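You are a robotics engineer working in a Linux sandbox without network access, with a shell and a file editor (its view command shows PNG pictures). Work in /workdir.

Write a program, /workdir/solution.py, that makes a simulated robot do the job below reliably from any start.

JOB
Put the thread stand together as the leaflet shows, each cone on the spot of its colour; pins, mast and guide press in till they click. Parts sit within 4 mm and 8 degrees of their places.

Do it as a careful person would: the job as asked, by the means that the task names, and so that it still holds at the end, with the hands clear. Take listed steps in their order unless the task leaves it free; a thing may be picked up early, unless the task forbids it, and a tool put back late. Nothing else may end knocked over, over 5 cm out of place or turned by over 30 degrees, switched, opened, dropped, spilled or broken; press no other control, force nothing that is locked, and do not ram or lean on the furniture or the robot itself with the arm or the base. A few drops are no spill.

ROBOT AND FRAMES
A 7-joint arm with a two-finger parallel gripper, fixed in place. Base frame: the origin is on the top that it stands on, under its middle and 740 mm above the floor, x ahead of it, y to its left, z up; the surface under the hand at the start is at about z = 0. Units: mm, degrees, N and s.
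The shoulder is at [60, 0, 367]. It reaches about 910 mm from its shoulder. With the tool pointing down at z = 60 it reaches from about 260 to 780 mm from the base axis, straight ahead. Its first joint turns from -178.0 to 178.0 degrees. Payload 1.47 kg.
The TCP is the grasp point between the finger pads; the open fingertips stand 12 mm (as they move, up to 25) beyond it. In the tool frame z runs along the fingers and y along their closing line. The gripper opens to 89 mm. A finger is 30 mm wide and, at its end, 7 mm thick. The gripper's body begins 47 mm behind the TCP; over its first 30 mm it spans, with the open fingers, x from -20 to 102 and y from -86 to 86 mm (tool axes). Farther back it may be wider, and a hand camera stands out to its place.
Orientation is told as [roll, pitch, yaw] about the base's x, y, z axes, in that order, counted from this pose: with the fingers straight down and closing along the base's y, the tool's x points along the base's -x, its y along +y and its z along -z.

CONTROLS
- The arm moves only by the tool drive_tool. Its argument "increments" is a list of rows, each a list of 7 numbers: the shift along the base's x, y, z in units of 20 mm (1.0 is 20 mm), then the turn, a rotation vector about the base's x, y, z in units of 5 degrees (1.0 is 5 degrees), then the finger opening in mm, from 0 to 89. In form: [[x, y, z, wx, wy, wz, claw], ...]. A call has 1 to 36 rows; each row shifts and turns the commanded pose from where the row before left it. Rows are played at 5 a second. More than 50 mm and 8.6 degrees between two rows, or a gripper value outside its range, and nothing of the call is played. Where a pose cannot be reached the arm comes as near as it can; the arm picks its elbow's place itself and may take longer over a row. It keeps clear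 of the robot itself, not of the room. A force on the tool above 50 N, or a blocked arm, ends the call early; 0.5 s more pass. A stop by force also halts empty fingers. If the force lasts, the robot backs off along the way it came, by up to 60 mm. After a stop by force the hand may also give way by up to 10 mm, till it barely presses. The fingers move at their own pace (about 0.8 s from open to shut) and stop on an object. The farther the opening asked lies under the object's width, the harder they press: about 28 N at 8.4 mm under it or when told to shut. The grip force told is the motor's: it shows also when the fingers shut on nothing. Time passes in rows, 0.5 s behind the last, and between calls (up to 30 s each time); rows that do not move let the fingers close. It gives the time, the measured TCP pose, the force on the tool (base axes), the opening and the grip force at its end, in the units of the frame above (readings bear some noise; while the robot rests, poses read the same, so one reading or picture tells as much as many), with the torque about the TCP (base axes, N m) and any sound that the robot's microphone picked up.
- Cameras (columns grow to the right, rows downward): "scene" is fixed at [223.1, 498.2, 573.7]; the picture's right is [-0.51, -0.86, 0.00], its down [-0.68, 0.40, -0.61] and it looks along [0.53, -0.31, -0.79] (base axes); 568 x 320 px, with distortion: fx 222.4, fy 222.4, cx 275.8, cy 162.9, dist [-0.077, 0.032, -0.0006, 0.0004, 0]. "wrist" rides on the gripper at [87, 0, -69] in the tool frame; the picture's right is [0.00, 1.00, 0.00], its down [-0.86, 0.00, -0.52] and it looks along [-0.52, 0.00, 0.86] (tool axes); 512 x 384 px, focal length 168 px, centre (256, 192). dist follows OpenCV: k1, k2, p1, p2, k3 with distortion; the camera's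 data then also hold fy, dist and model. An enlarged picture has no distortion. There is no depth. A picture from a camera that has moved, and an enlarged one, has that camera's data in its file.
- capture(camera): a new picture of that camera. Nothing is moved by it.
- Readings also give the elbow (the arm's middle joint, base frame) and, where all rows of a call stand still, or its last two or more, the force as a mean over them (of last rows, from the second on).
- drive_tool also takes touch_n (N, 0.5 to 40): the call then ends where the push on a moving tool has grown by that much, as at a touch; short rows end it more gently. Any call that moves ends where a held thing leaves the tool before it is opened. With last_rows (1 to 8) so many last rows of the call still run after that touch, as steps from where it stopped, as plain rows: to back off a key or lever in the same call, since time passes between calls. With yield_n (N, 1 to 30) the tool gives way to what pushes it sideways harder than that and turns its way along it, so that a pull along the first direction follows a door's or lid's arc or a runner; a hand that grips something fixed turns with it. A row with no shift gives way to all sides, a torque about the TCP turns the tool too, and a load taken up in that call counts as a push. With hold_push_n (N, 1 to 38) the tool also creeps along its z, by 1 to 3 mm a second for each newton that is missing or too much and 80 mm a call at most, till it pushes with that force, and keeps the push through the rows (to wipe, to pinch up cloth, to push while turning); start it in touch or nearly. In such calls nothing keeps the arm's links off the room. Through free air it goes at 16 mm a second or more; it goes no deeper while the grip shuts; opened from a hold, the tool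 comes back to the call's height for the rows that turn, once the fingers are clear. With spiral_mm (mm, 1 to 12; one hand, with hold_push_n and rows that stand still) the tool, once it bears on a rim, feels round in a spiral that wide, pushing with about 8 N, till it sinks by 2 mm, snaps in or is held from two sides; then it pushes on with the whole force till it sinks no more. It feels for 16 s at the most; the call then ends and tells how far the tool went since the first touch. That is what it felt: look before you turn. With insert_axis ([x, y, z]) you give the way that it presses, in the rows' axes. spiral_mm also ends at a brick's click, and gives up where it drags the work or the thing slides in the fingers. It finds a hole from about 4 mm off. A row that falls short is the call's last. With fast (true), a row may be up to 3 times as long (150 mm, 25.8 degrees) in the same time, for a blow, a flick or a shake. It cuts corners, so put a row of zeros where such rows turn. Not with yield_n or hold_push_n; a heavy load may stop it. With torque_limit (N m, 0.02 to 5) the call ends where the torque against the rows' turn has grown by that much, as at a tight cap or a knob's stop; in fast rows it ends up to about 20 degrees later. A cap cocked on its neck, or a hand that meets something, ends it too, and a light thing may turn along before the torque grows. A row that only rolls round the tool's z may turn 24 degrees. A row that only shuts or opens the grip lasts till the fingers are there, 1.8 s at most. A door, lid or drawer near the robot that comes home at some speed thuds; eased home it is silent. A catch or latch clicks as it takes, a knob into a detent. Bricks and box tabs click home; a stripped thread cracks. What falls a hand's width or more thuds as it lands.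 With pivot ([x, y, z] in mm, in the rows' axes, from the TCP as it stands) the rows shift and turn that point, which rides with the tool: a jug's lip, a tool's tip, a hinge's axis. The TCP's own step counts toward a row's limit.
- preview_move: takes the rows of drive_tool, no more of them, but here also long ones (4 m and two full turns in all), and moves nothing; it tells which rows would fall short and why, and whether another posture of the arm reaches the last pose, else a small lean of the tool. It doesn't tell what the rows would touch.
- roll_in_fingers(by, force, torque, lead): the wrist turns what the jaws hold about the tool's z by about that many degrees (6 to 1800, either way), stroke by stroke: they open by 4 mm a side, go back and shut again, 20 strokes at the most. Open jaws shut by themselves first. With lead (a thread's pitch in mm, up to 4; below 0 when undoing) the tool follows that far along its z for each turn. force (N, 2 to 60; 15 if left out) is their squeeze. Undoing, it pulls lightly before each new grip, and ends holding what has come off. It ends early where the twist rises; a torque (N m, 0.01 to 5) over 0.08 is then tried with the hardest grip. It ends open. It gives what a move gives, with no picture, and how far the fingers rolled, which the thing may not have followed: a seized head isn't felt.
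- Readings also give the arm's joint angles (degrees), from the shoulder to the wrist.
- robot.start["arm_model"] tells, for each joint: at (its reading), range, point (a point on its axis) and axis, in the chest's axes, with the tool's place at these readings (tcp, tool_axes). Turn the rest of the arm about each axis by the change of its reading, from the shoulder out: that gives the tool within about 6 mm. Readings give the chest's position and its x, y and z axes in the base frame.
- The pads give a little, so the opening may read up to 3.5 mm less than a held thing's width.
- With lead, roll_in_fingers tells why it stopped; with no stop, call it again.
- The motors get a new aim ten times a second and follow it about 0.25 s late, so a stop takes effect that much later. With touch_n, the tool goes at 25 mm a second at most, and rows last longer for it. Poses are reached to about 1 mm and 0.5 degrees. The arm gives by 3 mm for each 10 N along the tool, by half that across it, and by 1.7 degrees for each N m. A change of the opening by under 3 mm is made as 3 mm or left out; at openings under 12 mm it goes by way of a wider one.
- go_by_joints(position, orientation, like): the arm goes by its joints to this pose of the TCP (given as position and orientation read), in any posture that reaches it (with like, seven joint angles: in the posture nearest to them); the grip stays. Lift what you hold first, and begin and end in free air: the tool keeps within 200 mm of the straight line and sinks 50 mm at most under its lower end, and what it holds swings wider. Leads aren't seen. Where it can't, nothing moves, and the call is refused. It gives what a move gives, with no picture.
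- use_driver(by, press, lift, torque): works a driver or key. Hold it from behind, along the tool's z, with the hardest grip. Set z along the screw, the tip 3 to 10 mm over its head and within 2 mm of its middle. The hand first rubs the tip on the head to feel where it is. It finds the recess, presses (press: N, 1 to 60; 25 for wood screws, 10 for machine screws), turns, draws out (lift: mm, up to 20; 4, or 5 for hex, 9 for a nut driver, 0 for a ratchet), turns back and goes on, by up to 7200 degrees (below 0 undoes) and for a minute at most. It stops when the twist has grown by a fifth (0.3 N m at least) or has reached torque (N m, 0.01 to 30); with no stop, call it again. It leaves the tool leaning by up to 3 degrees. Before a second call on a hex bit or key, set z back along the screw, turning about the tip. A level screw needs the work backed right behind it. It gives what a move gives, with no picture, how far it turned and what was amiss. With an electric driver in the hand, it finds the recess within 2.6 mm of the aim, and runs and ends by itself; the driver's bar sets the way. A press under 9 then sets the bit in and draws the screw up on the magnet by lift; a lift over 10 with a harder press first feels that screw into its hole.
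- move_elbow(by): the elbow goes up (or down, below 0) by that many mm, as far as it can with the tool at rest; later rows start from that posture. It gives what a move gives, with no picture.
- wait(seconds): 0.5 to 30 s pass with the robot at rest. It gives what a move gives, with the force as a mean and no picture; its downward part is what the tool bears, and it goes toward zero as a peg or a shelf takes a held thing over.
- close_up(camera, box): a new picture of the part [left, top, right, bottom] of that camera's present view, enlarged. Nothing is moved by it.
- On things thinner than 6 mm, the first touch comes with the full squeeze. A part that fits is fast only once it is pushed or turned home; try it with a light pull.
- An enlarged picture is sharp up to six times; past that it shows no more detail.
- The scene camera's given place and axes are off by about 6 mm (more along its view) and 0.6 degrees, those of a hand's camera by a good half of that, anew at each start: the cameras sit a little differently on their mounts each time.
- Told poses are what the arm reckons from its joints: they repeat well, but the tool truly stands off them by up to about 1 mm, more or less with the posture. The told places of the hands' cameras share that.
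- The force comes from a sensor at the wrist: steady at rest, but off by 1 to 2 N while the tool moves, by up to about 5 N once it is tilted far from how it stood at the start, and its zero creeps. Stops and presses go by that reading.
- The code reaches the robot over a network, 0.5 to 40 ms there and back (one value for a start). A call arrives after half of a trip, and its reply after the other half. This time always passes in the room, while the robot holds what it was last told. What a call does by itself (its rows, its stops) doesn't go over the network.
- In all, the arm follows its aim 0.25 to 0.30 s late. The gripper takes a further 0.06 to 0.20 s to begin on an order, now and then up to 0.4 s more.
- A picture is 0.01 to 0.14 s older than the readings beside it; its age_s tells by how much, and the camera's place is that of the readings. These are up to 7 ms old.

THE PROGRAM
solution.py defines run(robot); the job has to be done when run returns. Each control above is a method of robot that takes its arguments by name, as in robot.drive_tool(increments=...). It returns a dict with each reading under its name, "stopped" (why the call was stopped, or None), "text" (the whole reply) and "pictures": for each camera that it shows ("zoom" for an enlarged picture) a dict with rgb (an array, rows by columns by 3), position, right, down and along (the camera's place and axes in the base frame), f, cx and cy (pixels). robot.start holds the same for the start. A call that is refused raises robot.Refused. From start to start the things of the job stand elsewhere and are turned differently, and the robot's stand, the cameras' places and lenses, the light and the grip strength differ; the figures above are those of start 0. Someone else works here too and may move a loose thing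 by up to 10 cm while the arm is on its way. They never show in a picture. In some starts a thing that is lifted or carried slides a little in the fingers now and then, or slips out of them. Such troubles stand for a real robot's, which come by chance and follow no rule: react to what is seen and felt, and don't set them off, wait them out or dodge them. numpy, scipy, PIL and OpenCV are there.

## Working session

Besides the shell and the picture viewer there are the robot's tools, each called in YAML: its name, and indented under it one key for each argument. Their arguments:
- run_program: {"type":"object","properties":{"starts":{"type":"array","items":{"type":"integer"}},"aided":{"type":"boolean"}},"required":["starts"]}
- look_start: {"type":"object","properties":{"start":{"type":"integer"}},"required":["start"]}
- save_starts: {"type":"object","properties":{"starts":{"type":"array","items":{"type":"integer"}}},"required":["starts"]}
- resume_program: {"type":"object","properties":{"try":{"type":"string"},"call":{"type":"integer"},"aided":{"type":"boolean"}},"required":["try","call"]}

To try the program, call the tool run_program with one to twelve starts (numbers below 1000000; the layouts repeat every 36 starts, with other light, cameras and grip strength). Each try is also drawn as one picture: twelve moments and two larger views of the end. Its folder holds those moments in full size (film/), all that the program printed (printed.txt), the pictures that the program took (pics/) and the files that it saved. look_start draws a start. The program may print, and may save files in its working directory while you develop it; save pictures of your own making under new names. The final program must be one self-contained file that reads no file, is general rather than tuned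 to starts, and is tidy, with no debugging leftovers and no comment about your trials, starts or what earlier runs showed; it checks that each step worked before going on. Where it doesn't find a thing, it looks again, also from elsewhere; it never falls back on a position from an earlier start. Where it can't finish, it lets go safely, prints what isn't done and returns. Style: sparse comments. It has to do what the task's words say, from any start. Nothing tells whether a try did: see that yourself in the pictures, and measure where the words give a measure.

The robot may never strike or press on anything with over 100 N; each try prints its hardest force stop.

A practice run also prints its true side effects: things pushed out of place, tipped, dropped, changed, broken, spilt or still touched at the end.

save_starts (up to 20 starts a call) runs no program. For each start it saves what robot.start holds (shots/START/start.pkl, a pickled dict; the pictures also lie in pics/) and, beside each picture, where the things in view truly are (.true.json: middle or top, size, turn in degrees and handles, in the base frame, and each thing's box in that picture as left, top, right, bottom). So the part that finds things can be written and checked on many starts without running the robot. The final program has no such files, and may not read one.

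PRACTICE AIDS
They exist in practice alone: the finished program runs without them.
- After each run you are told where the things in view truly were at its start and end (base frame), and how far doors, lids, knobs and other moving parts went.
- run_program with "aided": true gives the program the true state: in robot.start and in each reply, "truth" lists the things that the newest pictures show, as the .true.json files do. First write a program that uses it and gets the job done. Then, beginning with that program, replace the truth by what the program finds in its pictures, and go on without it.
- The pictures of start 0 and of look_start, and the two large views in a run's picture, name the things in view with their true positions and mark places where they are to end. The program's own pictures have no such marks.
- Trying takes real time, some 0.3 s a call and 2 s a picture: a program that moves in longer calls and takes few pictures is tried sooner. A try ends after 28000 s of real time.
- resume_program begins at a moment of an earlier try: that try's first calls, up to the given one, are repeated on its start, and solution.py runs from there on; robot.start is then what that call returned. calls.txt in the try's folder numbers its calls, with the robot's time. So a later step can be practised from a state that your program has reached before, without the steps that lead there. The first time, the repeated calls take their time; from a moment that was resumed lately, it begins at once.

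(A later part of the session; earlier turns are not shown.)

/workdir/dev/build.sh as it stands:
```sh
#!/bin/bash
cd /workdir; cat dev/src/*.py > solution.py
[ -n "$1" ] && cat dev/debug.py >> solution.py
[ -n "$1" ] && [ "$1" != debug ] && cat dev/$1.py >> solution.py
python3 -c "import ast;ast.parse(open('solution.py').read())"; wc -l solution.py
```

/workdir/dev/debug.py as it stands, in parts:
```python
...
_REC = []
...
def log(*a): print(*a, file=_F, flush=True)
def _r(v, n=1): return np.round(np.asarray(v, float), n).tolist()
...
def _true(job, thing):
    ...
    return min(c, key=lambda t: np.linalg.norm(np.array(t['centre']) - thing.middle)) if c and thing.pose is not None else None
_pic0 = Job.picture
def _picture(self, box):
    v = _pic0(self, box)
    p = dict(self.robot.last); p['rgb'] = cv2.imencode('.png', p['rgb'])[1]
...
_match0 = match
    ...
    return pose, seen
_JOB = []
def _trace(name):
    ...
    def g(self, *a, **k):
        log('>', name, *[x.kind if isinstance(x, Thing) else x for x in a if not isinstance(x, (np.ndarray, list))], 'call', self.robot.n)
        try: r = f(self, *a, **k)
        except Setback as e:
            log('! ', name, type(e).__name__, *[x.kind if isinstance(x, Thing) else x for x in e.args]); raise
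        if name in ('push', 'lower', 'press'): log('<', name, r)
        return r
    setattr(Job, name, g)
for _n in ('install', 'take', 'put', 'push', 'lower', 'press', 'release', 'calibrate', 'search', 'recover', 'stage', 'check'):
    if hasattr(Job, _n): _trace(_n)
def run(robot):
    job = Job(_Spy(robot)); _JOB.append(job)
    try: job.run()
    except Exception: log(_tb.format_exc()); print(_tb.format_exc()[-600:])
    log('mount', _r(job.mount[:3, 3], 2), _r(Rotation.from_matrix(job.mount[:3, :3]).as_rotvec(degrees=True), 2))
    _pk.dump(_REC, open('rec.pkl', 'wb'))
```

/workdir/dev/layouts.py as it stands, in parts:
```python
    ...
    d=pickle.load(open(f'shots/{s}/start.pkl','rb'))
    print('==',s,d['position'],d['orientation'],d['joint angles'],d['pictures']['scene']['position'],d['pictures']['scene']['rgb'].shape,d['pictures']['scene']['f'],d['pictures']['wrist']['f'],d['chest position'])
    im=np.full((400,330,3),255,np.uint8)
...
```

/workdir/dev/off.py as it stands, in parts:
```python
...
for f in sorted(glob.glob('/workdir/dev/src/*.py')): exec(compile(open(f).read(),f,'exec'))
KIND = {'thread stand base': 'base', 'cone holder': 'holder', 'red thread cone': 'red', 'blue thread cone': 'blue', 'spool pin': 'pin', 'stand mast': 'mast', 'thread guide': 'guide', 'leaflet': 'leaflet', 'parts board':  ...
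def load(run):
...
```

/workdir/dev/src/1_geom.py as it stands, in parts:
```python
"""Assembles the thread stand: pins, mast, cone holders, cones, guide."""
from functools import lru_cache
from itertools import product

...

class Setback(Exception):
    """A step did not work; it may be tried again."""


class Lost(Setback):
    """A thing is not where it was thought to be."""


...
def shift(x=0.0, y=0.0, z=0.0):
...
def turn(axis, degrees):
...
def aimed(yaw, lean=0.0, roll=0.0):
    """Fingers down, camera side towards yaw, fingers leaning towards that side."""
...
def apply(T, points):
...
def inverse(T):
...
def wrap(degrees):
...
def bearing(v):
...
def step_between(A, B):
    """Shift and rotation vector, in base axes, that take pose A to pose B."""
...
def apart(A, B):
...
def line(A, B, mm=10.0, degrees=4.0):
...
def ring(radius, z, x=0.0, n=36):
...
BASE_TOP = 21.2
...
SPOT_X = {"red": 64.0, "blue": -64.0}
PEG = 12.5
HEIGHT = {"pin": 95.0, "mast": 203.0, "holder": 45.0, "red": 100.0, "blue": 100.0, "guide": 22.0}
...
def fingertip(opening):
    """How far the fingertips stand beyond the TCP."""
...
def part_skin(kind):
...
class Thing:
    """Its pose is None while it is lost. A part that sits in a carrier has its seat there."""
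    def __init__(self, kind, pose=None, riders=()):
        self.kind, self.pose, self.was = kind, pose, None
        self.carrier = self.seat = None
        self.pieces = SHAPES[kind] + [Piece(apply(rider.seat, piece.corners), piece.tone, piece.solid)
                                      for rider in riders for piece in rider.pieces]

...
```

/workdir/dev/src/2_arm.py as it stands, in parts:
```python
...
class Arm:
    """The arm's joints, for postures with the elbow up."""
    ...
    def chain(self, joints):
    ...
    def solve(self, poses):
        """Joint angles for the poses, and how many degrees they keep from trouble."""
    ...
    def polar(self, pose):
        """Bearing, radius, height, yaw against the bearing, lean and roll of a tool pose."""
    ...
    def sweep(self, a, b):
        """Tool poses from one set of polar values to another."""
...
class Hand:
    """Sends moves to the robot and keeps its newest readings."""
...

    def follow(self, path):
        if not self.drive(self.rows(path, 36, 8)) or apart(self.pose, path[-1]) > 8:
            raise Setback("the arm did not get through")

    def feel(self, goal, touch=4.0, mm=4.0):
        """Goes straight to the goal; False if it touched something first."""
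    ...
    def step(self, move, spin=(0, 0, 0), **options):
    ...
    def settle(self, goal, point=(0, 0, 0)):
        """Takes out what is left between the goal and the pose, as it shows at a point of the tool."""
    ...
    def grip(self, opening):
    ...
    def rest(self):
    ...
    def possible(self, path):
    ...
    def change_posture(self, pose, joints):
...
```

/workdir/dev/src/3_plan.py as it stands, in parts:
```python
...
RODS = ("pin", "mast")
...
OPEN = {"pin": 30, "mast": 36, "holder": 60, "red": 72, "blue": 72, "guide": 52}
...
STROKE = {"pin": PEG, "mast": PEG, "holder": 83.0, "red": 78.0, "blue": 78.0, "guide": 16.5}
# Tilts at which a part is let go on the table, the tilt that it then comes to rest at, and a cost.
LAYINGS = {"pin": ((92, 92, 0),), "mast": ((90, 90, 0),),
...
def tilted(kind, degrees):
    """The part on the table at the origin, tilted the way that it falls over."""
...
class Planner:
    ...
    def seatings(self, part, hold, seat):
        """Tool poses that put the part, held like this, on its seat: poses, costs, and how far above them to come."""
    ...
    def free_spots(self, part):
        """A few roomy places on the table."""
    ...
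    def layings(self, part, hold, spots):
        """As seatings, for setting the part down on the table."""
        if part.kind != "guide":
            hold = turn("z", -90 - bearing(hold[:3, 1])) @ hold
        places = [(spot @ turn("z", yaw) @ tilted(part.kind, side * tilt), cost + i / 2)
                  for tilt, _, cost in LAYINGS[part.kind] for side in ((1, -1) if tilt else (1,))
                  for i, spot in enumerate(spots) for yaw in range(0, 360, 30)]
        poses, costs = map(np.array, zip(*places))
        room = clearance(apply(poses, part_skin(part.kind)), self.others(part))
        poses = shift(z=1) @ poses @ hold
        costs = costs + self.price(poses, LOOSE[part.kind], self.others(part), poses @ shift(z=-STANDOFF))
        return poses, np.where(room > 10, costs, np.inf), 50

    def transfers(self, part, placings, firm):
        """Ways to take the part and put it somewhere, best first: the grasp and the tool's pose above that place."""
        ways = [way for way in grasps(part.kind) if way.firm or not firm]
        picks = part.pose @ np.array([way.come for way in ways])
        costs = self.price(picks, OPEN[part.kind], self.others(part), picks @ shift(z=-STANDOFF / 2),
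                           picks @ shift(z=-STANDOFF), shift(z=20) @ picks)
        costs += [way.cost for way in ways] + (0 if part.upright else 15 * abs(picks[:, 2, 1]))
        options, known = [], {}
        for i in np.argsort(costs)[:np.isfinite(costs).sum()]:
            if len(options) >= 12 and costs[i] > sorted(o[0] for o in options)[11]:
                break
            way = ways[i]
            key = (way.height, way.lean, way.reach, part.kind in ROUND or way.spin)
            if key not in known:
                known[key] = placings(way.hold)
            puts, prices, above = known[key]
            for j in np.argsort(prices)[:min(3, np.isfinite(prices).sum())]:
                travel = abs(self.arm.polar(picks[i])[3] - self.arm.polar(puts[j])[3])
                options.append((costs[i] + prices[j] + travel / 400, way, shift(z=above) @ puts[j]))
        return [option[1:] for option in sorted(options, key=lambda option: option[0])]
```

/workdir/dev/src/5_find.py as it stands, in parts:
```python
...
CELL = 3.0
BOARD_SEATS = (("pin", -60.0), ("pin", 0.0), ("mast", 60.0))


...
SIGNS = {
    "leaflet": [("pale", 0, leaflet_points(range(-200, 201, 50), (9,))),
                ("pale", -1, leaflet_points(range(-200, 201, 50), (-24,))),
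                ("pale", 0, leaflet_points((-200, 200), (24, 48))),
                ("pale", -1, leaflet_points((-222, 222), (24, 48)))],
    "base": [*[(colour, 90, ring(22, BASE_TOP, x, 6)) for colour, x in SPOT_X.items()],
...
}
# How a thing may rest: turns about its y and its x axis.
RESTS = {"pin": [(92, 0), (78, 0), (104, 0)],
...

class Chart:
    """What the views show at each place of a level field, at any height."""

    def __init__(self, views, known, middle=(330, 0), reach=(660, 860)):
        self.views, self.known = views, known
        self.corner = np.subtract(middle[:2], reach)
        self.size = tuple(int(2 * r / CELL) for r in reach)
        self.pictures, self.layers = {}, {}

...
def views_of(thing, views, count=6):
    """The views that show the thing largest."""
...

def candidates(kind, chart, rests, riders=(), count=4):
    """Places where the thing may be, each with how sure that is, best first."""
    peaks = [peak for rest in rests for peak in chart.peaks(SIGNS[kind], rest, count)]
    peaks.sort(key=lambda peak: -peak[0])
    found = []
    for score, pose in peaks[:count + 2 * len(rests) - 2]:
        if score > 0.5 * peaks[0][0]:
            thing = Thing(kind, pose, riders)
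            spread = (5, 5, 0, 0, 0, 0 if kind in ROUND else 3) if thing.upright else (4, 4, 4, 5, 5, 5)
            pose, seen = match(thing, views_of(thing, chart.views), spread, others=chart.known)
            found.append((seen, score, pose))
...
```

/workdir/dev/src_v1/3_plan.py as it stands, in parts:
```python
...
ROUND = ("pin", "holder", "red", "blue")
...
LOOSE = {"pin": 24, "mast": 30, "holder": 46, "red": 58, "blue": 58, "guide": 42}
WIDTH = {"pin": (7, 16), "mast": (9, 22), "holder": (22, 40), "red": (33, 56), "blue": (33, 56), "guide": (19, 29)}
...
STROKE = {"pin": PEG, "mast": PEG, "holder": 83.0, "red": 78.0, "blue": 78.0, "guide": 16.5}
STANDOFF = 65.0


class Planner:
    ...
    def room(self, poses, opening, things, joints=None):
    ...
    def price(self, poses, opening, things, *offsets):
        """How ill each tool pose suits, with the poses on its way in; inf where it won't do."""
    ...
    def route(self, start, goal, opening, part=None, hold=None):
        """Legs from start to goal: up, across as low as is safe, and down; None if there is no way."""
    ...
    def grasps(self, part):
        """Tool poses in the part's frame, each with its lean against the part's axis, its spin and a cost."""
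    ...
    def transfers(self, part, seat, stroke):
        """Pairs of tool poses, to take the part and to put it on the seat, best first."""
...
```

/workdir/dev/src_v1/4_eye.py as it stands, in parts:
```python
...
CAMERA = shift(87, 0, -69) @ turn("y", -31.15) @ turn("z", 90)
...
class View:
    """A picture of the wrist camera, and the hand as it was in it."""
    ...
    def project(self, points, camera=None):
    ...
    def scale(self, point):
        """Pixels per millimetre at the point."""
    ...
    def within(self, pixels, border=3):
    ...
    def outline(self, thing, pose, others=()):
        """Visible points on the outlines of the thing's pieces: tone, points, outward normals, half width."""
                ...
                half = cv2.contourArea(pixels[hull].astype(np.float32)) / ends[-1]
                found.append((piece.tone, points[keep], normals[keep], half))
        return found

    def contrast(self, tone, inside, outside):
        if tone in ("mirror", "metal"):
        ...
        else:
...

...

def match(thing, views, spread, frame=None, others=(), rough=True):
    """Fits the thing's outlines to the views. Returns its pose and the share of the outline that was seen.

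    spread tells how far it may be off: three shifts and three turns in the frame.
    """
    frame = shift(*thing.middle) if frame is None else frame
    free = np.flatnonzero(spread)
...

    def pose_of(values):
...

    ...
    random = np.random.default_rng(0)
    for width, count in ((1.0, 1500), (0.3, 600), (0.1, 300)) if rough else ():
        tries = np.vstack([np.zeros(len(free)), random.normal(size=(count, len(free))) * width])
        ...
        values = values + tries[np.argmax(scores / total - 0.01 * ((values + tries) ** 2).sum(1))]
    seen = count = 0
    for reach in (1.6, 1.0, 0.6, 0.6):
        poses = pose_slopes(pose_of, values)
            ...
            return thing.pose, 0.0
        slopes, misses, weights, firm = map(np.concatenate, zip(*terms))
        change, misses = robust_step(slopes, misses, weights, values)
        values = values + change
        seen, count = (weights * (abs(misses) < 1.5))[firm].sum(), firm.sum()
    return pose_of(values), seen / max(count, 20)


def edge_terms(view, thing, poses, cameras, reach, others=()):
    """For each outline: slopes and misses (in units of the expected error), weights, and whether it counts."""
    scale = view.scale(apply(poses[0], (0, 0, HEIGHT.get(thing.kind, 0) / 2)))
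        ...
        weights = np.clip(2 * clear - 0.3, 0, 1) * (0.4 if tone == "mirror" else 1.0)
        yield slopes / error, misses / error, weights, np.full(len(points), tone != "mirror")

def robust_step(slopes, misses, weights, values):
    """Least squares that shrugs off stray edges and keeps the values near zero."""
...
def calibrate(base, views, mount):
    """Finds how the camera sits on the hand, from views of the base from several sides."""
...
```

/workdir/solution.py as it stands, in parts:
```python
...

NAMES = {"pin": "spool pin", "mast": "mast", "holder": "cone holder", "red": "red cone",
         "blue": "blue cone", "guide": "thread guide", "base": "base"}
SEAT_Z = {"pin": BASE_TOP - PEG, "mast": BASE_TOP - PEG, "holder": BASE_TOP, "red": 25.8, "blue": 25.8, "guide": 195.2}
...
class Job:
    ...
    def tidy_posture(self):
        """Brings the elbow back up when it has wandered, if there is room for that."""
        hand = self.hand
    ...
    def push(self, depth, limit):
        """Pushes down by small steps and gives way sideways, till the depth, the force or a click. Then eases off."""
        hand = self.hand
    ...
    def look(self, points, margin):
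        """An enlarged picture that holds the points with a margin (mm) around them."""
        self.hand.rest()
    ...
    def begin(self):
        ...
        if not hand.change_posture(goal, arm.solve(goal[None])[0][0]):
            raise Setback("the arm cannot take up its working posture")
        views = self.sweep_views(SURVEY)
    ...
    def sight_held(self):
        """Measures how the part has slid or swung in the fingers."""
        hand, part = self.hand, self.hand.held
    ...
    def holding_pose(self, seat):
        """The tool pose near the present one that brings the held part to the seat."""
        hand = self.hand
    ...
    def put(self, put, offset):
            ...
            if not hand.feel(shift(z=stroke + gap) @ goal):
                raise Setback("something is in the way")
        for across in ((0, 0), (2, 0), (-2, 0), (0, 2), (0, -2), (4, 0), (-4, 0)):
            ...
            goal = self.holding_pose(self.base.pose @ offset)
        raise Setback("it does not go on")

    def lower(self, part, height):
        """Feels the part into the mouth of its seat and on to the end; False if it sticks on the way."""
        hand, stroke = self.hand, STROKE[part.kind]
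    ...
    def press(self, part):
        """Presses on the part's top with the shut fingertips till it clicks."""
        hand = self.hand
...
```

```bash
cd /workdir; export OMP_NUM_THREADS=1 OPENBLAS_NUM_THREADS=1
python3 - <<'E'
p='/workdir/dev/src/1_geom.py'; s=open(p).read()
s=s.replace("from functools import lru_cache\n","from functools import lru_cache, partial\n")
s=s.replace('''class Lost(Setback):''','''class NoWay(Setback):
    """A move cannot be made; nothing has moved."""


class Lost(Setback):''')
s=s.replace('''        self.carrier = self.seat = None
        self.pieces''','''        self.carrier = self.seat = None
        self.fast, self.hints, self.missed_at = False, [], []
        self.pieces''')
open(p,'w').write(s)
p='/workdir/dev/src/3_plan.py'; s=open(p).read()
a=s.index('# Tilts at which'); b=s.index('STANDOFF = ')
s=s[:a]+'''# Tilts at which a part may be let go on the table, with their costs.
LAYINGS = {"pin": {92: 0}, "mast": {90: 0}, "holder": {0: 0, 20: 2, 35: 5, 111: 25},
           "red": {0: 0, 8: 3, 95.5: 25}, "blue": {0: 0, 8: 3, 95.5: 25}, "guide": {0: 0, 15: 3, 90: 25, 105: 28}}
'''+s[b:]
s=s.replace("for tilt, _, cost in LAYINGS[part.kind] for side","for tilt, cost in LAYINGS[part.kind].items() for side")
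s=s.replace("STANDOFF = 65.0\n","STANDOFF = 65.0\nLIFT = 20.0\n").replace("shift(z=20) @ picks","shift(z=LIFT) @ picks")
open(p,'w').write(s)

p='/workdir/dev/src/5_find.py'; s=open(p).read()
s=s.lstrip('\n')
a=s.index('# How a thing may rest'); b=s.index('class Chart')
s=s[:a]+'''# The tilts at which a part may lie.
TILTS = {"pin": (92, 78, 104), "mast": (90, 83, 97), "holder": (111, 180), "red": (95.5,), "blue": (95.5,), "guide": (90, 180)}


def rests(kind, fallen):
    """The ways in which a thing may rest on the table, the base or the board."""
    poses = [] if kind in RODS else [np.eye(4)]
    if not fallen or kind not in TILTS:
        return poses
    poses += [tilted(kind, tilt) for tilt in TILTS[kind]]
    return poses + [shift(z=BASE_TOP) @ pose for pose in poses[:1 if kind in RODS else 2]]


'''+s[b:]
a=s.index('def candidates')
s=s[:a]+'''def candidates(thing, chart, ways, riders=(), hints=()):
    """Poses that the thing may have, each with the share of its outline that shows, best first."""
    kind = thing.kind
    peaks = sorted((peak for way in ways for peak in chart.peaks(SIGNS[kind], way, 4)), key=lambda peak: -peak[0])
    peaks = [peak for peak in peaks[:2 + 2 * len(ways)] if peak[0] > max(0.15, 0.5 * peaks[0][0])]
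    found = []
    for score, pose, hinted in [(0.6, pose, True) for pose in hints] + [(*peak, False) for peak in peaks]:
        guess, spin = Thing(kind, pose, riders), 0 if kind in ROUND else 3
        if hinted:
            frame, spread = pose, (1.5, 1.5, 4, 5, 5, spin)
        elif guess.upright:
            frame, spread = shift(*guess.middle), (5, 5, 0, 0, 0, spin)
        else:
            frame, spread = pose @ shift(z=HEIGHT[kind] / 2), (3, 3, 4, 4, 4, spin)
        pose, seen = match(guess, views_of(guess, chart.views), spread, frame, chart.known, whole=hinted)
        doubt = sum(apart(pose, place) < 15 for place in thing.missed_at)
        found.append((seen * score ** 0.5 - 0.2 * doubt, seen, pose))
    return [one[1:] for one in sorted(found, key=lambda one: -one[0])]


'''
open(p,'w').write(s)

p='/workdir/dev/src/4_eye.py'; s=open(p).read()
s=s.replace("def match(thing, views, spread, frame=None, others=(), rough=True):","def match(thing, views, spread, frame=None, others=(), whole=False):")
s=s.replace(" if rough else ():",":")
s=s.replace('''    spread tells how far it may be off: three shifts and three turns in the frame.
''','''    spread tells how far it may be off: three shifts and three turns in the frame.
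    With whole, the outlines of each tone have to show.
''')
s=s.replace('''        slopes, misses, weights, firm = map(np.concatenate, zip(*terms))
        change, misses = robust_step(slopes, misses, weights, values)
        values = values + change
        seen, count = (weights * (abs(misses) < 1.5))[firm].sum(), firm.sum()
    return pose_of(values), seen / max(count, 20)
''','''        slopes, misses, weights, tones = map(np.concatenate, zip(*terms))
        change, misses = robust_step(slopes, misses, weights, values)
        values = values + change
    hits = (weights * (abs(misses) < 1.5))[tones != "mirror"]
    tones = tones[tones != "mirror"]
    shares = [0.25 + hits[tones == tone].mean() for tone in set(tones) - {"hole"}] if whole else []
    return pose_of(values), min([hits.sum() / max(len(hits), 20), *shares])
''')
s=s.replace("    seen = count = 0\n","")
s=s.replace("weights, and whether it counts.","weights and tones.")
s=s.replace('np.full(len(points), tone != "mirror")','np.full(len(points), tone)')
s=s.replace('''                found.append((piece.tone, points[keep], normals[keep], half))''','''                lying = piece.tone == "mirror" and pose[2, 2] < 0.7
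                found.append(("metal" if lying else piece.tone, points[keep], normals[keep], half))''')
s=s.rstrip('\n')+'\n\n\n'
open(p,'w').write(s)
E
cat > dev/src/6_job.py <<'E'
# ---------------------------------------------------------------- getting about and looking

# Rounds of a search: radius, height, yaw against the bearing, and the bearings.
SURVEYS = ((340, 380, 90, np.arange(-112.0, 113, 28)), (470, 340, 90, np.arange(-98.0, 99, 28)))
SURVEY_BOXES = ((110, 0, 322, 159), (110, 90, 322, 249), (300, 0, 512, 159), (300, 90, 512, 249))
WATCHED = ("base", "holder", "red", "blue", "guide")


class Scout:
    """Knows where the things are, and moves the hand among them."""

    def __init__(self, robot):
        self.robot = robot
        self.arm, self.hand = Arm(robot.start), Hand(robot)
        self.mount = np.eye(4)
        self.things = [Thing("stand", np.eye(4))] + [
            Thing(kind) for kind in ("base", "leaflet", "wall", "red", "blue", "board", "pin", "pin", "mast",
                                     "holder", "holder", "guide")]
        self.base, self.board, leaflet, wall = (self.all(kind)[0] for kind in ("base", "board", "leaflet", "wall"))
        wall.carrier, wall.seat = leaflet, np.eye(4)
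        for part, x in zip(self.all("pin") + self.all("mast"), (-60, 0, 60)):
            part.carrier, part.seat = self.board, shift(x, 0, 9)
        self.planner = Planner(self.arm, self.things)
        self.first_views, self.views, self.doubted = {}, [], set()
        self.calibrations = 0

    def all(self, kind):
        return [t for t in self.things if t.kind == kind]

    def riders(self, carrier):
        return [t for t in self.things if t.carrier is carrier]

    def place(self, thing, pose):
        thing.pose = pose
        for rider in self.riders(thing):
            rider.pose = None if pose is None else pose @ rider.seat

    def forget(self, thing):
        if thing.pose is None:
            return
        if thing.carrier is not None:
            thing.hints = [(thing.carrier, thing.seat)]
        if thing.carrier is self.board:
            self.forget(self.board)
        thing.was, thing.carrier = thing.pose if thing.pose is not None else self.board.was, None
        self.place(thing, None)

    def lost(self):
        return [t for t in self.things if t.pose is None and t.carrier is None]

    def take_posture(self):
        hand, arm = self.hand, self.arm
        hand.follow(line(hand.pose, shift(z=max(0, 400 - hand.pose[2, 3])) @ hand.pose))
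        here = arm.polar(hand.pose)
        inward = here.copy()
        inward[1] = np.clip(here[1], 330, 380)
        hand.follow(arm.sweep(here, inward))
        goal = arm.pose([here[0], 340, 410, 90, 0, 0])
        if not hand.change_posture(goal, arm.solve(goal[None])[0][0]):
            raise Setback("the arm cannot take up its working posture")

    def tidy_posture(self):
        """Brings the elbow back up when it has wandered, if there is room for that."""
        hand = self.hand
        joints, spare = self.arm.solve(hand.pose[None])
        now = np.array(hand.reply["joint angles"])
        elbow = self.arm.chain(np.array([now, joints[0]]))[0][:, 3]
        astray = np.linalg.norm(elbow[0] - elbow[1]) > 50 or abs(now[2]) > 45
        if astray and spare[0] > 3 and self.planner.room(hand.pose[None], hand.opening, self.planner.others())[0] > 45:
            hand.change_posture(hand.pose, joints[0])

    def travel(self, goal, wary=True):
        """Goes to the goal by a free way; when wary, it looks round before it comes down."""
        hand = self.hand
        opening = hand.opening if hand.held is None else hand.width
        legs = self.planner.route(hand.pose, goal, opening, hand.held, hand.hold)
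        if legs is None or not hand.possible(np.concatenate(legs)):
            raise NoWay("there is no free way")
        up, across, down = legs
        hand.follow(up)
        hand.follow(across)
        if hand.held is None:
            self.tidy_posture()
        if wary:
            hand.rest()
            if self.audit([self.picture(0, 0, *self.frame_size())]):
                raise Setback("something has been moved")
        hand.follow(down)

    def frame_size(self):
        return np.array(self.robot.start["pictures"]["wrist"]["rgb"].shape[1::-1])

    def picture(self, *box):
        reply = self.robot.close_up(camera="wrist", box=[int(v) for v in box])
        return View(reply["pictures"]["zoom"], self.hand.pose, self.hand.width, self.mount)

    def look(self, points, margin):
        """An enlarged picture that holds the points with a margin (mm) around them."""
        self.hand.rest()
        camera, size = self.robot.start["pictures"]["wrist"], self.frame_size()
        p = apply(inverse(self.hand.pose @ CAMERA @ self.mount), np.atleast_2d(points))
        depth = np.maximum(p[:, 2:], 20)
        at = (camera["cx"], camera["cy"]) + camera["f"] * p[:, :2] / depth
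        low = np.clip((at - camera["f"] * margin / depth).min(0), 0, size)
        high = np.clip((at + camera["f"] * margin / depth).max(0), 0, size)
        span = np.clip(4 * np.ceil(((high - low) * (1, 4 / 3)).max() / 4), 88, size[0]) * np.array([1, 0.75])
        corner = np.clip((low + high - span) // 2, 0, size - span)
        return self.picture(*corner, *(corner + span))

    def look_at(self, thing, margin):
        return self.look(apply(thing.pose, part_skin(thing.kind)), margin)

    def look_round(self, thing, distance, margin):
        """Pictures of the thing from up to three sides."""
        angles = np.array(list(product(range(0, 360, 15), (0, -15, 15, -30, 30, 45))))
        poses = np.array([shift(*thing.middle) @ aimed(*a) @ shift(z=-distance) for a in angles])
        things = self.planner.others(self.hand.held)
        costs = self.planner.price(poses, self.hand.opening, things) + abs(angles[:, 1]) / 30
        costs += 0.2 * np.maximum(0, 35 - self.planner.room(poses, self.hand.opening, things))
        chosen = []
        while len(chosen) < 3 and np.isfinite(costs.min()):
            best = costs.argmin()
            chosen.append(poses[best])
            costs += 10 * np.maximum(0, 1 - abs(wrap(angles[:, 0] - angles[best, 0])) / 110)
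        views = []
        for pose in sorted(chosen, key=lambda pose: -self.arm.polar(pose)[3]):
            with suppress(NoWay):
                self.travel(pose, wary=False)
                views.append(self.look_at(thing, margin))
        return views

    def sight(self, thing, spread, margin=12):
        """Looks at the thing from here and brings its pose up to date."""
        pose, seen = match(thing, [self.look_at(thing, margin)], spread, others=self.planner.others(thing))
        if seen < 0.35:
            thing.missed_at.append(thing.pose)
            raise Lost(thing)
        self.place(thing, pose)

    def audit(self, views):
        """Forgets the loose things that the views should show and don't; True if there are any."""
        gone = []
        for thing in self.planner.others(self.hand.held, *self.doubted):
            if thing.kind in WATCHED and thing.carrier is None:
                others = self.planner.others(thing)
                shown = [view for view in views_of(thing, views) if view.shows(thing, others)]
                if shown and match(thing, shown, (2, 2, 0, 0, 0, 2), others=others)[1] < 0.3:
                    gone.append(thing)
        for thing in gone:
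            self.doubted.add(thing)
            self.forget(thing)
        return bool(gone)

    def survey(self, radius, height, yaw, bearings):
        views = []
        here = self.arm.polar(self.hand.pose)[0]
        for around in sorted(bearings, reverse=bool(here > np.mean(bearings))):
            with suppress(NoWay):
                self.travel(self.arm.pose([around, radius, height, yaw, 15, 0]), wary=False)
                self.hand.rest()
                for box in SURVEY_BOXES:
                    views.append(self.picture(*box))
                    first = self.first_views.setdefault((radius, around, box), views[-1])
                    views[-1].before = None if first is views[-1] else first
        return views

    def locate(self):
        """Looks for what is lost: near its last place first, then all round, then from elsewhere."""
        rounds = list(SURVEYS)
        last = [bearing(t.was[:3, 3] - self.arm.hub) for t in self.lost() if t.was is not None]
        if last:
            *station, bearings = rounds.pop(0)
            near = abs(bearings - np.clip(last[0], -97, 97)) < 43
            rounds[:0] = (*station, bearings[near]), (*station, bearings[~near])
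        views = []
        while self.lost():
            if not rounds:
                raise Unfinished(f"the {NAMES[self.lost()[0].kind]} cannot be found")
            views += self.survey(*rounds.pop(0))
            if not self.calibrations and not self.calibrate_roughly(views):
                continue
            self.audit(views)
            for thing in self.lost():
                self.identify(thing, views)
            self.views = views

    def identify(self, thing, views):
        known, riders = self.planner.others(), self.riders(thing)
        hints = [carrier.pose @ seat for carrier, seat in thing.hints if carrier.pose is not None]
        chart = Chart(views, known)
        for fallen in (False, True) if thing.was is None else (True,):
            ways = rests(thing.kind, fallen)
            for seen, pose in candidates(thing, chart, ways, riders, hints)[:3]:
                plain = abs(pose[2, 3]) < 0.01
                if seen > 0.3 and not plain:
                    seen, pose = self.examine(thing, pose, ways, hints)
                if seen > (0.35 if riders else 0.5):
                    return self.place(thing, pose)
        if thing is self.board:
            self.place(thing, thing.was)

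    def examine(self, thing, pose, ways, hints):
        """Makes out from close by how a fallen part lies."""
        thing.pose = pose
        views, middle = self.look_round(thing, 100 + HEIGHT[thing.kind] / 3, 30), thing.middle
        thing.pose = None
        near = [hint for hint in hints if apart(hint, pose) < 30]
        found = views and candidates(thing, Chart(views, self.planner.others(), middle, (150, 150)), ways, hints=near)
        return found[0] if found else (0.0, pose)

    def calibrate_roughly(self, views):
        self.base.pose = Chart(views, self.planner.others()).peaks(SIGNS["base"], np.eye(4), 1)[0][1]
        if calibrate(self.base, views_of(self.base, views, 20), self.mount) < 0.5:
            self.base.pose, self.mount[:] = None, np.eye(4)
            return False
        self.calibrations = 1
        return True

    def calibrate_closely(self):
        close, mount = self.look_round(self.base, 130, 15), self.mount.copy()
        calibrate(self.base, views_of(self.base, self.views, 20) + close, self.mount)
        if match(self.base, close, (1, 1, 0, 0, 0, 1))[1] < 0.5:
            self.mount[:] = mount
            raise Lost(self.base)
        self.calibrations = 2
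        feet = [apply(t.pose, part_skin(t.kind)) for t in self.things if t.kind not in ("wall", "stand")]
        self.planner.table = ConvexHull(np.vstack([*feet, ring(128, 0)])[:, :2]).equations


# ---------------------------------------------------------------- the job

NAMES = {"pin": "spool pin", "mast": "mast", "holder": "cone holder", "red": "red cone", "blue": "blue cone",
         "guide": "thread guide", "base": "base", "board": "parts board", "leaflet": "leaflet"}
SEAT_Z = {"pin": BASE_TOP - PEG, "mast": BASE_TOP - PEG, "holder": BASE_TOP, "red": 25.8, "blue": 25.8, "guide": 195.2}
CLICKING = ("pin", "mast", "guide")


class Job(Scout):
    def push(self, depth, limit):
        """Pushes down by small steps and gives way sideways, till the depth, the force or a click. Then eases off."""
        hand = self.hand
        hand.rest()
        zero, top, anchor = hand.force, hand.pose[2, 3], hand.pose[:2, 3]
        force, given, stride = np.zeros(3), np.zeros(2), 0.8
        for _ in range(int(depth + 1.2 * limit) + 12):
            here, across = hand.pose[:2, 3], np.hypot(*force[:2])
            side, down = 0.7 * (anchor - here), np.clip((limit - force[2]) / 4, 0.6, 1.4)
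            if force[2] > 1.2 and across > max(0.7, 0.12 * force[2]):
                stride = 0.5 * stride if given @ force[:2] < 0 else min(1.3 * stride, 0.9)
                side = given = force[:2] / across * np.clip(0.13 * across, stride, 1.5)
                anchor, down = here, 0.4
            if not hand.step([*np.clip(side, -1.5, 1.5), -down]):
                return limit
            force = hand.force - zero
            if hand.clicked or force[2] >= limit or top - hand.pose[2, 3] > depth:
                break
        reached, here = force[2], hand.pose[:2, 3]
        for _ in range(8):
            if force[2] < 2.5:
                break
            hand.step([*(0.1 * force[:2] + 0.7 * (here - hand.pose[:2, 3])), min(4.0, 0.33 * force[2])])
            force = hand.force - zero
        return reached

    def sight_base(self):
        self.sight(self.base, (4, 4, 0, 0, 0, 2))

    def sight_loose(self, part, error):
        self.sight(part, (error, error, 0, 0, 0, 0 if part.kind in ROUND and part.upright else error), 2.5 * error + 5)

    def sight_held(self):
        """Measures how the part has slid or swung in the fingers."""
        hand, part, grasp = self.hand, self.hand.held, self.hand.grasp
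        view = self.look_at(part, 12)
        contact = hand.pose @ shift(z=grasp.reach) @ turn("y", -grasp.lean)
        taken = Thing(part.kind, hand.pose @ inverse(grasp.hold))
        loose = 1 if abs(grasp.lean) <= 40 else 2
        spread = (0.6 * loose, 0.35, 7, 0.25 * loose, 1.3 * loose, 0 if part.kind in ROUND else 0.4)
        pose, seen = match(taken, [view], spread, contact, self.planner.others(part))
        if seen > 0.4:
            part.pose, hand.hold = pose, inverse(hand.pose) @ pose

    def holding_pose(self, seat):
        """The tool pose near the present one that brings the held part to the seat."""
        hand = self.hand
        spin = bearing((inverse(seat) @ hand.pose @ hand.hold)[:3, 0])
        if hand.held.kind not in ROUND:
            spin = 180 * round(spin / 180)
        return seat @ turn("z", spin) @ inverse(hand.hold)

    def plan(self, part, seat):
        """A grasp with which the part can be brought to the seat, or else to a free place on the table."""
        hand, planner = self.hand, self.planner
        for direct in (True, False) if seat is not None else (False,):
            placings = partial(planner.seatings, part, seat=seat) if direct else \
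                partial(planner.layings, part, spots=planner.free_spots(part))
            for grasp, above in planner.transfers(part, placings, direct)[:20]:
                pick = part.pose @ grasp.come
                way = planner.route(hand.pose, pick @ shift(z=-STANDOFF), OPEN[part.kind])
                back = way and planner.route(shift(z=LIFT) @ pick, above, LOOSE[part.kind], part, inverse(grasp.hold))
                if back and hand.possible(np.concatenate([*way, line(way[-1][-1], pick), *back])):
                    return grasp
        raise NoWay("there is no way to take it")

    def take(self, part, seat):
        hand = self.hand
        hand.grip(OPEN[part.kind])
        for _ in range(4):
            grasp, planned = self.plan(part, seat), part.pose
            self.travel(part.pose @ grasp.come @ shift(z=-STANDOFF))
            self.sight_loose(part, 6)
            if apart(planned, part.pose) < 7 and np.linalg.norm(step_between(planned, part.pose)[1]) < 6:
                break
        for back in (STANDOFF / 2, 0):
            if not hand.feel(part.pose @ grasp.come @ shift(z=-back), 5, 5):
                hand.feel(hand.pose @ shift(z=-30), 20, 5)
                raise Lost(part)
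            if back:
                self.sight_loose(part, 2)
        hand.settle(part.pose @ grasp.come)
        hand.grip(0)
        low, high = WIDTH[part.kind]
        if not low < hand.width < high:
            hand.grip(OPEN[part.kind])
            hand.feel(hand.pose @ shift(z=-STANDOFF), 8, 5)
            raise Lost(part)
        part.hints = [(part.carrier, part.seat)] if part.carrier is not None else []
        part.carrier, part.fast = None, False
        hand.held, hand.hold, hand.grasp = part, inverse(grasp.hold), grasp
        way_out = part.pose[:3, 2] if part.upright else np.array([0, 0, 1])
        hand.feel(shift(*LIFT * way_out) @ hand.pose, 20, 5)

    def carry(self, poses, costs, above):
        """Brings the held part above the best of the places that can be reached; None if there is none."""
        yaw = self.arm.polar(self.hand.pose)[3]
        costs = costs + [abs(self.arm.polar(pose)[3] - yaw) / 400 for pose in poses]
        for i in np.argsort(costs)[:min(12, np.isfinite(costs).sum())]:
            with suppress(NoWay):
                self.travel(shift(z=above) @ poses[i])
                return poses[i]

    def set_down(self):
        """Leaves the held part on a free place of the table."""
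        hand, planner, part = self.hand, self.planner, self.hand.held
        goal = self.carry(*planner.layings(part, inverse(hand.hold), planner.free_spots(part)))
        if goal is None:
            raise NoWay("there is no place to set it down")
        hand.feel(shift(z=-2) @ goal, 3, 3)
        self.release()
        part.hints = []
        self.forget(part)

    def put(self, offset):
        """Lowers the held part on the seat under it."""
        hand, part = self.hand, self.hand.held
        stroke = STROKE[part.kind]
        for gap in (8, 5):
            self.sight_base()
            self.sight_held()
            goal = self.holding_pose(self.base.pose @ offset)
            if not hand.feel(shift(z=stroke + gap) @ goal):
                hand.feel(shift(z=20) @ hand.pose, 20, 5)
                raise Setback("something is in the way")
        for across in ((0, 0), (2, 0), (-2, 0), (0, 2), (0, -2), (4, 0), (-4, 0)):
            aim = turn("z", bearing(goal[:3, 1]) + 90)[:3, :2] @ across
            hand.settle(shift(*aim[:2], stroke + 4) @ goal, hand.hold[:3, 3])
            if self.lower(part, offset[2, 3]):
                part.carrier, part.seat, part.fast = self.base, offset, hand.clicked
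                return
            hand.feel(shift(z=stroke + 4) @ goal, 10)
            self.sight_held()
            goal = self.holding_pose(self.base.pose @ offset)
        hand.feel(shift(z=20) @ hand.pose, 20, 5)
        raise Setback("it does not go on")

    def lower(self, part, height):
        """Feels the part into the mouth of its seat and on to the end; False if it sticks on the way."""
        hand, stroke = self.hand, STROKE[part.kind]

        def left():
            return part.pose[2, 3] - height

        hand.clicked = False
        self.push(left() - stroke + 7, 9)
        if stroke - left() < 3.5:
            return False
        for _ in range(5):
            if left() < 15 or hand.feel(shift(z=5 - left()) @ hand.pose, 3, 3):
                break
            self.push(8, 12)
        if not hand.clicked:
            self.push(left() + 5, 22 if part.kind in CLICKING else 8)
        return hand.clicked or left() < (6.5 if part.kind in CLICKING else 3)

    def release(self):
        hand, part = self.hand, self.hand.held
        hand.held = None
        hand.grip(max(LOOSE[part.kind], hand.width + 12))
        hand.feel(hand.pose @ shift(z=-STANDOFF), 6, 5)

    def press(self, part):
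        """Presses on the part's top with the shut fingertips till it clicks."""
        hand = self.hand
        top = apply(part.pose, (0, 0, HEIGHT[part.kind]))
        angles = np.array(list(product(range(0, 360, 10), (0, -6, 6, -12))))
        poses = np.array([shift(*top) @ aimed(*a) @ shift(z=-fingertip(0)) for a in angles])
        costs = self.planner.price(poses, 0, self.planner.others(part), shift(z=40) @ poses) + abs(angles[:, 1]) / 2
        costs += [np.linalg.norm(step_between(hand.pose, pose)[1]) / 150 for pose in poses]
        if not np.isfinite(costs.min()):
            raise NoWay("there is no room to press on it")
        goal = inverse(part.pose) @ poses[costs.argmin()]
        self.travel(shift(z=40) @ part.pose @ goal)
        self.sight_base()
        hand.grip(0)
        hand.feel(shift(z=8) @ part.pose @ goal)
        hand.settle(shift(z=8) @ part.pose @ goal, (0, 0, 25))
        hand.clicked = False
        self.push(12, 48)
        part.fast = hand.clicked
        hand.feel(shift(z=40) @ part.pose @ goal, 10)
        hand.grip(LOOSE[part.kind])
        if not part.fast:
            raise Lost(part)

    def sits(self, part, pose, offset, high=3.5):
        """Whether the part, at that pose, is on the seat."""
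        there = inverse(self.base.pose @ offset) @ pose
        askew = part.kind not in ROUND and abs(there[0, 0]) < np.cos(np.radians(7))
        return np.hypot(*there[:2, 3]) < 3.5 and -4 < there[2, 3] < high and there[2, 2] > np.cos(np.radians(4)) and not askew

    def inspect(self, part):
        self.sight_base()
        spread = (0.7, 0.7, 4, 0.7, 0.7, 0 if part.kind in ROUND else 2)
        pose, seen = match(part, [self.look_at(part, 10)], spread, part.pose, self.planner.others(part))
        if seen < 0.3 or not self.sits(part, pose, part.seat):
            raise Lost(part)

    def install(self, part, offset):
        hand, seat = self.hand, self.base.pose @ offset
        if hand.held not in (None, part):
            self.set_down()
            raise Setback("another part had to be set down")
        found_on_seat = hand.held is None and part.carrier is None and \
            self.sits(part, part.pose, offset, 7 if part.kind in CLICKING else 3.5)
        if found_on_seat:
            part.carrier, part.seat, part.pose = self.base, offset, seat
            if part.fast or part.kind not in CLICKING:
                return
        if part.carrier is not self.base:
            if hand.held is None:
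                self.take(part, seat)
            part.hints.append((self.base, offset))
            if not hand.grasp.firm or self.carry(*self.planner.seatings(part, inverse(hand.hold), seat)) is None:
                self.set_down()
                raise Setback("it had to be set down")
            self.put(offset)
            self.release()
            self.place(self.base, self.base.pose)
        if part.kind in CLICKING and not part.fast:
            self.press(part)
        self.inspect(part)

    def accomplish(self, part, x):
        self.doubted.clear()
        for _ in range(12):
            try:
                self.locate()
                if self.calibrations < 2:
                    self.calibrate_closely()
                return self.install(part, shift(x, 0, SEAT_Z[part.kind]))
            except Lost as lost:
                self.forget(lost.args[0])
                reason = f"the {NAMES[lost.args[0].kind]} is not where it should be"
            except Setback as setback:
                reason = str(setback)
        raise Unfinished(reason)

    def let_go(self):
        with suppress(Setback):
            if self.hand.held is not None:
                self.set_down()
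        if self.hand.held is not None:
            with suppress(Setback):
                self.hand.feel(shift(z=-self.hand.pose[2, 3]) @ self.hand.pose, 3, 5)
                self.release()

    def run(self):
        steps = [*zip(self.all("pin"), SPOT_X.values()), (self.all("mast")[0], 0),
                 *zip(self.all("holder"), SPOT_X.values()),
                 *[(self.all(colour)[0], x) for colour, x in SPOT_X.items()], (self.all("guide")[0], 0)]
        try:
            self.take_posture()
            while steps:
                self.accomplish(*steps[0])
                steps.pop(0)
        except (Unfinished, Setback, self.robot.Refused) as trouble:
            self.let_go()
            print(f"Stopped: {trouble}. Not put on: {', '.join(NAMES[part.kind] for part, _ in steps)}.")
        else:
            print("The thread stand is together.")
        self.hand.feel(shift(z=60) @ self.hand.pose, 10, 5)


def run(robot):
    Job(robot).run()
E
python3 - <<'E'
p='/workdir/dev/src/1_geom.py'; s=open(p).read()
s=s.replace("from functools import","from contextlib import suppress\nfrom functools import")
s=s.replace('''class Setback(Exception):''','''class Unfinished(Exception):
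    """The job cannot be done."""


class Setback(Exception):''')
open(p,'w').write(s)
p='/workdir/dev/src/2_arm.py'; s=open(p).read()
s=s.replace('''    def follow(self, path):
''','''    def follow(self, path):
        if max(np.linalg.norm(step_between(self.pose, pose)) for pose in path) < 1.5:
            return
''')
open(p,'w').write(s)
p='/workdir/dev/src/5_find.py'; s=open(p).read()
s=s.replace('''BOARD_SEATS = (("pin", -60.0), ("pin", 0.0), ("mast", 60.0))\n''','')
open(p,'w').write(s)
p='/workdir/dev/src/4_eye.py'; s=open(p).read()
s=s.replace('''    def contrast(self''','''    def shows(self, thing, others):
        """Whether enough of the thing would be in sight to tell if it is there."""
        points = [apply(thing.pose, outline[1]) for outline in self.outline(thing, thing.pose, others)]
        return sum(map(len, points)) >= 35 and self.scale(thing.middle) > 0.33 and self.within(self.project(thing.middle))

    def contrast(self''')
open(p,'w').write(s)

p='/workdir/dev/debug.py'; s=open(p).read()
s=s.replace("_pic0 = Job.picture\ndef _picture(self, box):\n    v = _pic0(self, box)","_pic0 = Job.picture\ndef _picture(self, *box):\n    v = _pic0(self, *box)")
a=s.index("def match("); b=s.index("_JOB = []")
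s=s[:a]+'''def match(thing, views, spread, frame=None, others=(), whole=False):
    pose, seen = _match0(thing, views, spread, frame, others, whole)
    if views and _JOB:
        _REC[views[-1].index]['calls'].append(dict(kind=thing.kind, start=thing.pose.copy(), spread=spread, frame=frame, pose=pose, seen=seen, views=[v.index for v in views], others=[(t.kind, t.pose.copy()) for t in others]))
        got = Thing(thing.kind, pose); t = _true(_JOB[0], got); mv, sp = step_between(thing.pose, pose)
        log(' fit' if tuple(spread) != (2, 2, 0, 0, 0, 2) else ' aud', 'v%d' % views[-1].index, 'n%d' % len(views), thing.kind, 'seen %.2f' % seen, 'at', _r(got.middle), 'tilt %.0f' % np.degrees(np.arccos(np.clip(pose[2, 2], -1, 1))), 'moved', _r(mv), _r(sp), *(('err', _r(got.middle - t['centre']), 'tilt', t['tilt'], 'dyaw', _r((bearing(pose[:3, 0]) - t['yaw'] + 90) % 180 - 90) if thing.kind not in ROUND else '') if t else ()))
    return pose, seen
'''+s[b:]
s=s.replace("except Setback as e:","except (Setback, Unfinished) as e:")
s=s.replace("if name in ('push', 'lower', 'press'): log('<', name, r)","if name in ('push', 'lower', 'calibrate_roughly'): log('<', name, r)\n        if name == 'plan': log('< plan', r.height, r.spin, r.lean, _r(r.reach), r.firm)")
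s=s.replace("('install', 'take', 'put', 'push', 'lower', 'press', 'release', 'calibrate', 'search', 'recover', 'stage', 'check')","('install', 'plan', 'take', 'put', 'push', 'lower', 'press', 'release', 'calibrate_roughly', 'calibrate_closely', 'survey', 'identify', 'examine', 'set_down', 'inspect', 'forget', 'shove', 'make_room')")
s=s.replace("    _pk.dump(_REC, open('rec.pkl', 'wb'))","    _pk.dump(_REC, open('rec.pkl', 'wb'))")
open(p,'w').write(s)
E
cat dev/sum.sh; dev/build.sh debug; python3 -c "
import sys; sys.argv=['x']; exec(open('/workdir/dev/off.py').read()); print({k:len(grasps(k)) for k in HEIGHT})"; rm -f log.txt
```

```text
#!/bin/bash
# brief of runs: troubles, pushes, low fits
for d in /workdir/runs/$1*; do echo "== $(basename $d) $(grep -c snap $d/log.txt) snaps $(tail -1 $d/log.txt | cut -c1-70)"
grep -E '^!  (take|put|press|lower|release|search|stage|calib|check)|RECOVER|lower False|press False|thud|left the tool|its limit' $d/log.txt | grep -v "^   #.*touch" | cut -c1-140 | head -${2:-8}; done
1642 solution.py
{'pin': 3564, 'mast': 900, 'holder': 2916, 'red': 4212, 'blue': 4212, 'guide': 144}
```

```bash
cd /workdir
cat > dev/sum.sh <<'E'
#!/bin/bash
# brief of runs: troubles
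for d in /workdir/runs/$1*; do echo "== $(basename $d) $(grep -c snap $d/log.txt) snaps: $(grep -v '^$' $d/printed.txt | head -2 | cut -c1-110 | tr '\n' ' ')"
grep -E '^!  (install|calib)|^> (forget|set_down|shove|make_room|press)|lower False|thud|left the tool|its limit' $d/log.txt | grep -v "^   #.*touch" | cut -c1-130 | head -${2:-8}; done
E
```

```text
(no output)
```

run_program:
  starts: [14,13]
  aided: true

```text
start 14: the program ran to its end; ended at 74 s after 89 calls; force stops 0; side effects: none; picture: runs/012_start14/film.png
truly, at the start (base frame, mm): thread stand base middle [469.0, 31.0, 11.0], turned -44.0 degrees; cone holder middle [354.0, -60.0, 23.0], turned 8.0 degrees; red thread cone middle [543.0, 116.0, 50.0], turned 122.0 degrees; cone holder middle [329.0, 465.0, 23.0], turned 122.0 degrees; blue thread cone middle [355.0, -206.0, 50.0], turned -35.0 degrees; spool pin middle [222.0, 317.0, 57.0], turned -51.0 degrees; spool pin middle [260.0, 270.0, 57.0], turned -51.0 degrees; stand mast middle [298.0, 223.0, 111.0], turned -51.0 degrees; thread guide middle [771.0, -159.0, 11.0], turned 31.0 degrees; parts board middle [260.0, 270.0, 11.0], turned -51.0 degrees; leaflet middle [635.0, 239.0, 133.0], turned -45.0 degrees
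truly, at the end (base frame, mm): thread stand base middle [469.0, 31.0, 11.0], turned -44.0 degrees; cone holder middle [354.0, -60.0, 23.0], turned 8.0 degrees; red thread cone middle [543.0, 116.0, 50.0], turned 122.0 degrees; cone holder middle [329.0, 465.0, 23.0], turned 122.0 degrees; blue thread cone middle [355.0, -206.0, 50.0], turned -35.0 degrees; spool pin middle [222.0, 317.0, 57.0], turned -51.0 degrees; spool pin middle [260.0, 270.0, 57.0], turned -51.0 degrees; stand mast middle [298.0, 223.0, 111.0], turned -51.0 degrees; thread guide middle [771.0, -159.0, 11.0], turned 31.0 degrees; leaflet middle [635.0, 239.0, 133.0], turned -45.0 degrees; parts board middle [260.0, 270.0, 11.0], turned -51.0 degrees
               ~~~~~~~~~^^^^^^^^^^^^
  File "solution.py", line 1628, in g
    try: r = f(self, *a, **k)
             ~^^^^^^^^^^^^^^^
  File "solution.py", line 1372, in plan
    for grasp, above in planner.transfers(part, placings, direct)[:20]:
                        ~~~~~~~~~~~~~~~~~^^^^^^^^^^^^^^^^^^^^^^^^
  File "solution.py", line 657, in transfers
    costs += [way.cost for way in ways] + (0 if part.upright else 15 * abs(picks[:, 2, 1]))
             ~~~~~~~~~~~~~~~~~~~~~~~~~~~^~~~~~~~~~~~~~~~~~~~~~~~~~~~~~~~~~~~~~~~~~~~~~~~~~~
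TypeError: can only concatenate list (not "int") to list

start 13: the program ran to its end; ended at 77 s after 87 calls; force stops 0; side effects: none; picture: runs/012_start13/film.png
truly, at the start (base frame, mm): thread stand base middle [297.0, -15.0, 11.0], turned 50.0 degrees; cone holder middle [180.0, 108.0, 23.0], turned 9.0 degrees; red thread cone middle [578.0, -5.0, 50.0], turned 173.0 degrees; cone holder middle [136.0, 219.0, 23.0], turned 168.0 degrees; blue thread cone middle [385.0, 183.0, 50.0], turned 7.0 degrees; spool pin middle [222.0, 352.0, 57.0], turned -51.0 degrees; spool pin middle [259.0, 305.0, 57.0], turned -51.0 degrees; stand mast middle [297.0, 259.0, 111.0], turned -51.0 degrees; thread guide middle [456.0, -157.0, 11.0], turned 132.0 degrees
truly, at the end (base frame, mm): thread stand base middle [297.0, -15.0, 11.0], turned 50.0 degrees; cone holder middle [180.0, 108.0, 23.0], turned 9.0 degrees; red thread cone middle [578.0, -5.0, 50.0], turned 173.0 degrees; cone holder middle [136.0, 219.0, 23.0], turned 168.0 degrees; blue thread cone middle [385.0, 183.0, 50.0], turned 7.0 degrees; spool pin middle [222.0, 352.0, 57.0], turned -51.0 degrees; spool pin middle [259.0, 305.0, 57.0], turned -51.0 degrees; stand mast middle [297.0, 259.0, 111.0], turned -51.0 degrees; thread guide middle [456.0, -157.0, 11.0], turned 132.0 degrees; parts board middle [259.0, 305.0, 11.0], turned -51.0 degrees; leaflet middle [566.0, 237.0, 133.0], turned -44.0 degrees
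               ~~~~~~~~~^^^^^^^^^^^^
  File "solution.py", line 1628, in g
    try: r = f(self, *a, **k)
             ~^^^^^^^^^^^^^^^
  File "solution.py", line 1372, in plan
    for grasp, above in planner.transfers(part, placings, direct)[:20]:
                        ~~~~~~~~~~~~~~~~~^^^^^^^^^^^^^^^^^^^^^^^^
  File "solution.py", line 657, in transfers
    costs += [way.cost for way in ways] + (0 if part.upright else 15 * abs(picks[:, 2, 1]))
             ~~~~~~~~~~~~~~~~~~~~~~~~~~~^~~~~~~~~~~~~~~~~~~~~~~~~~~~~~~~~~~~~~~~~~~~~~~~~~~
TypeError: can only concatenate list (not "int") to list
```

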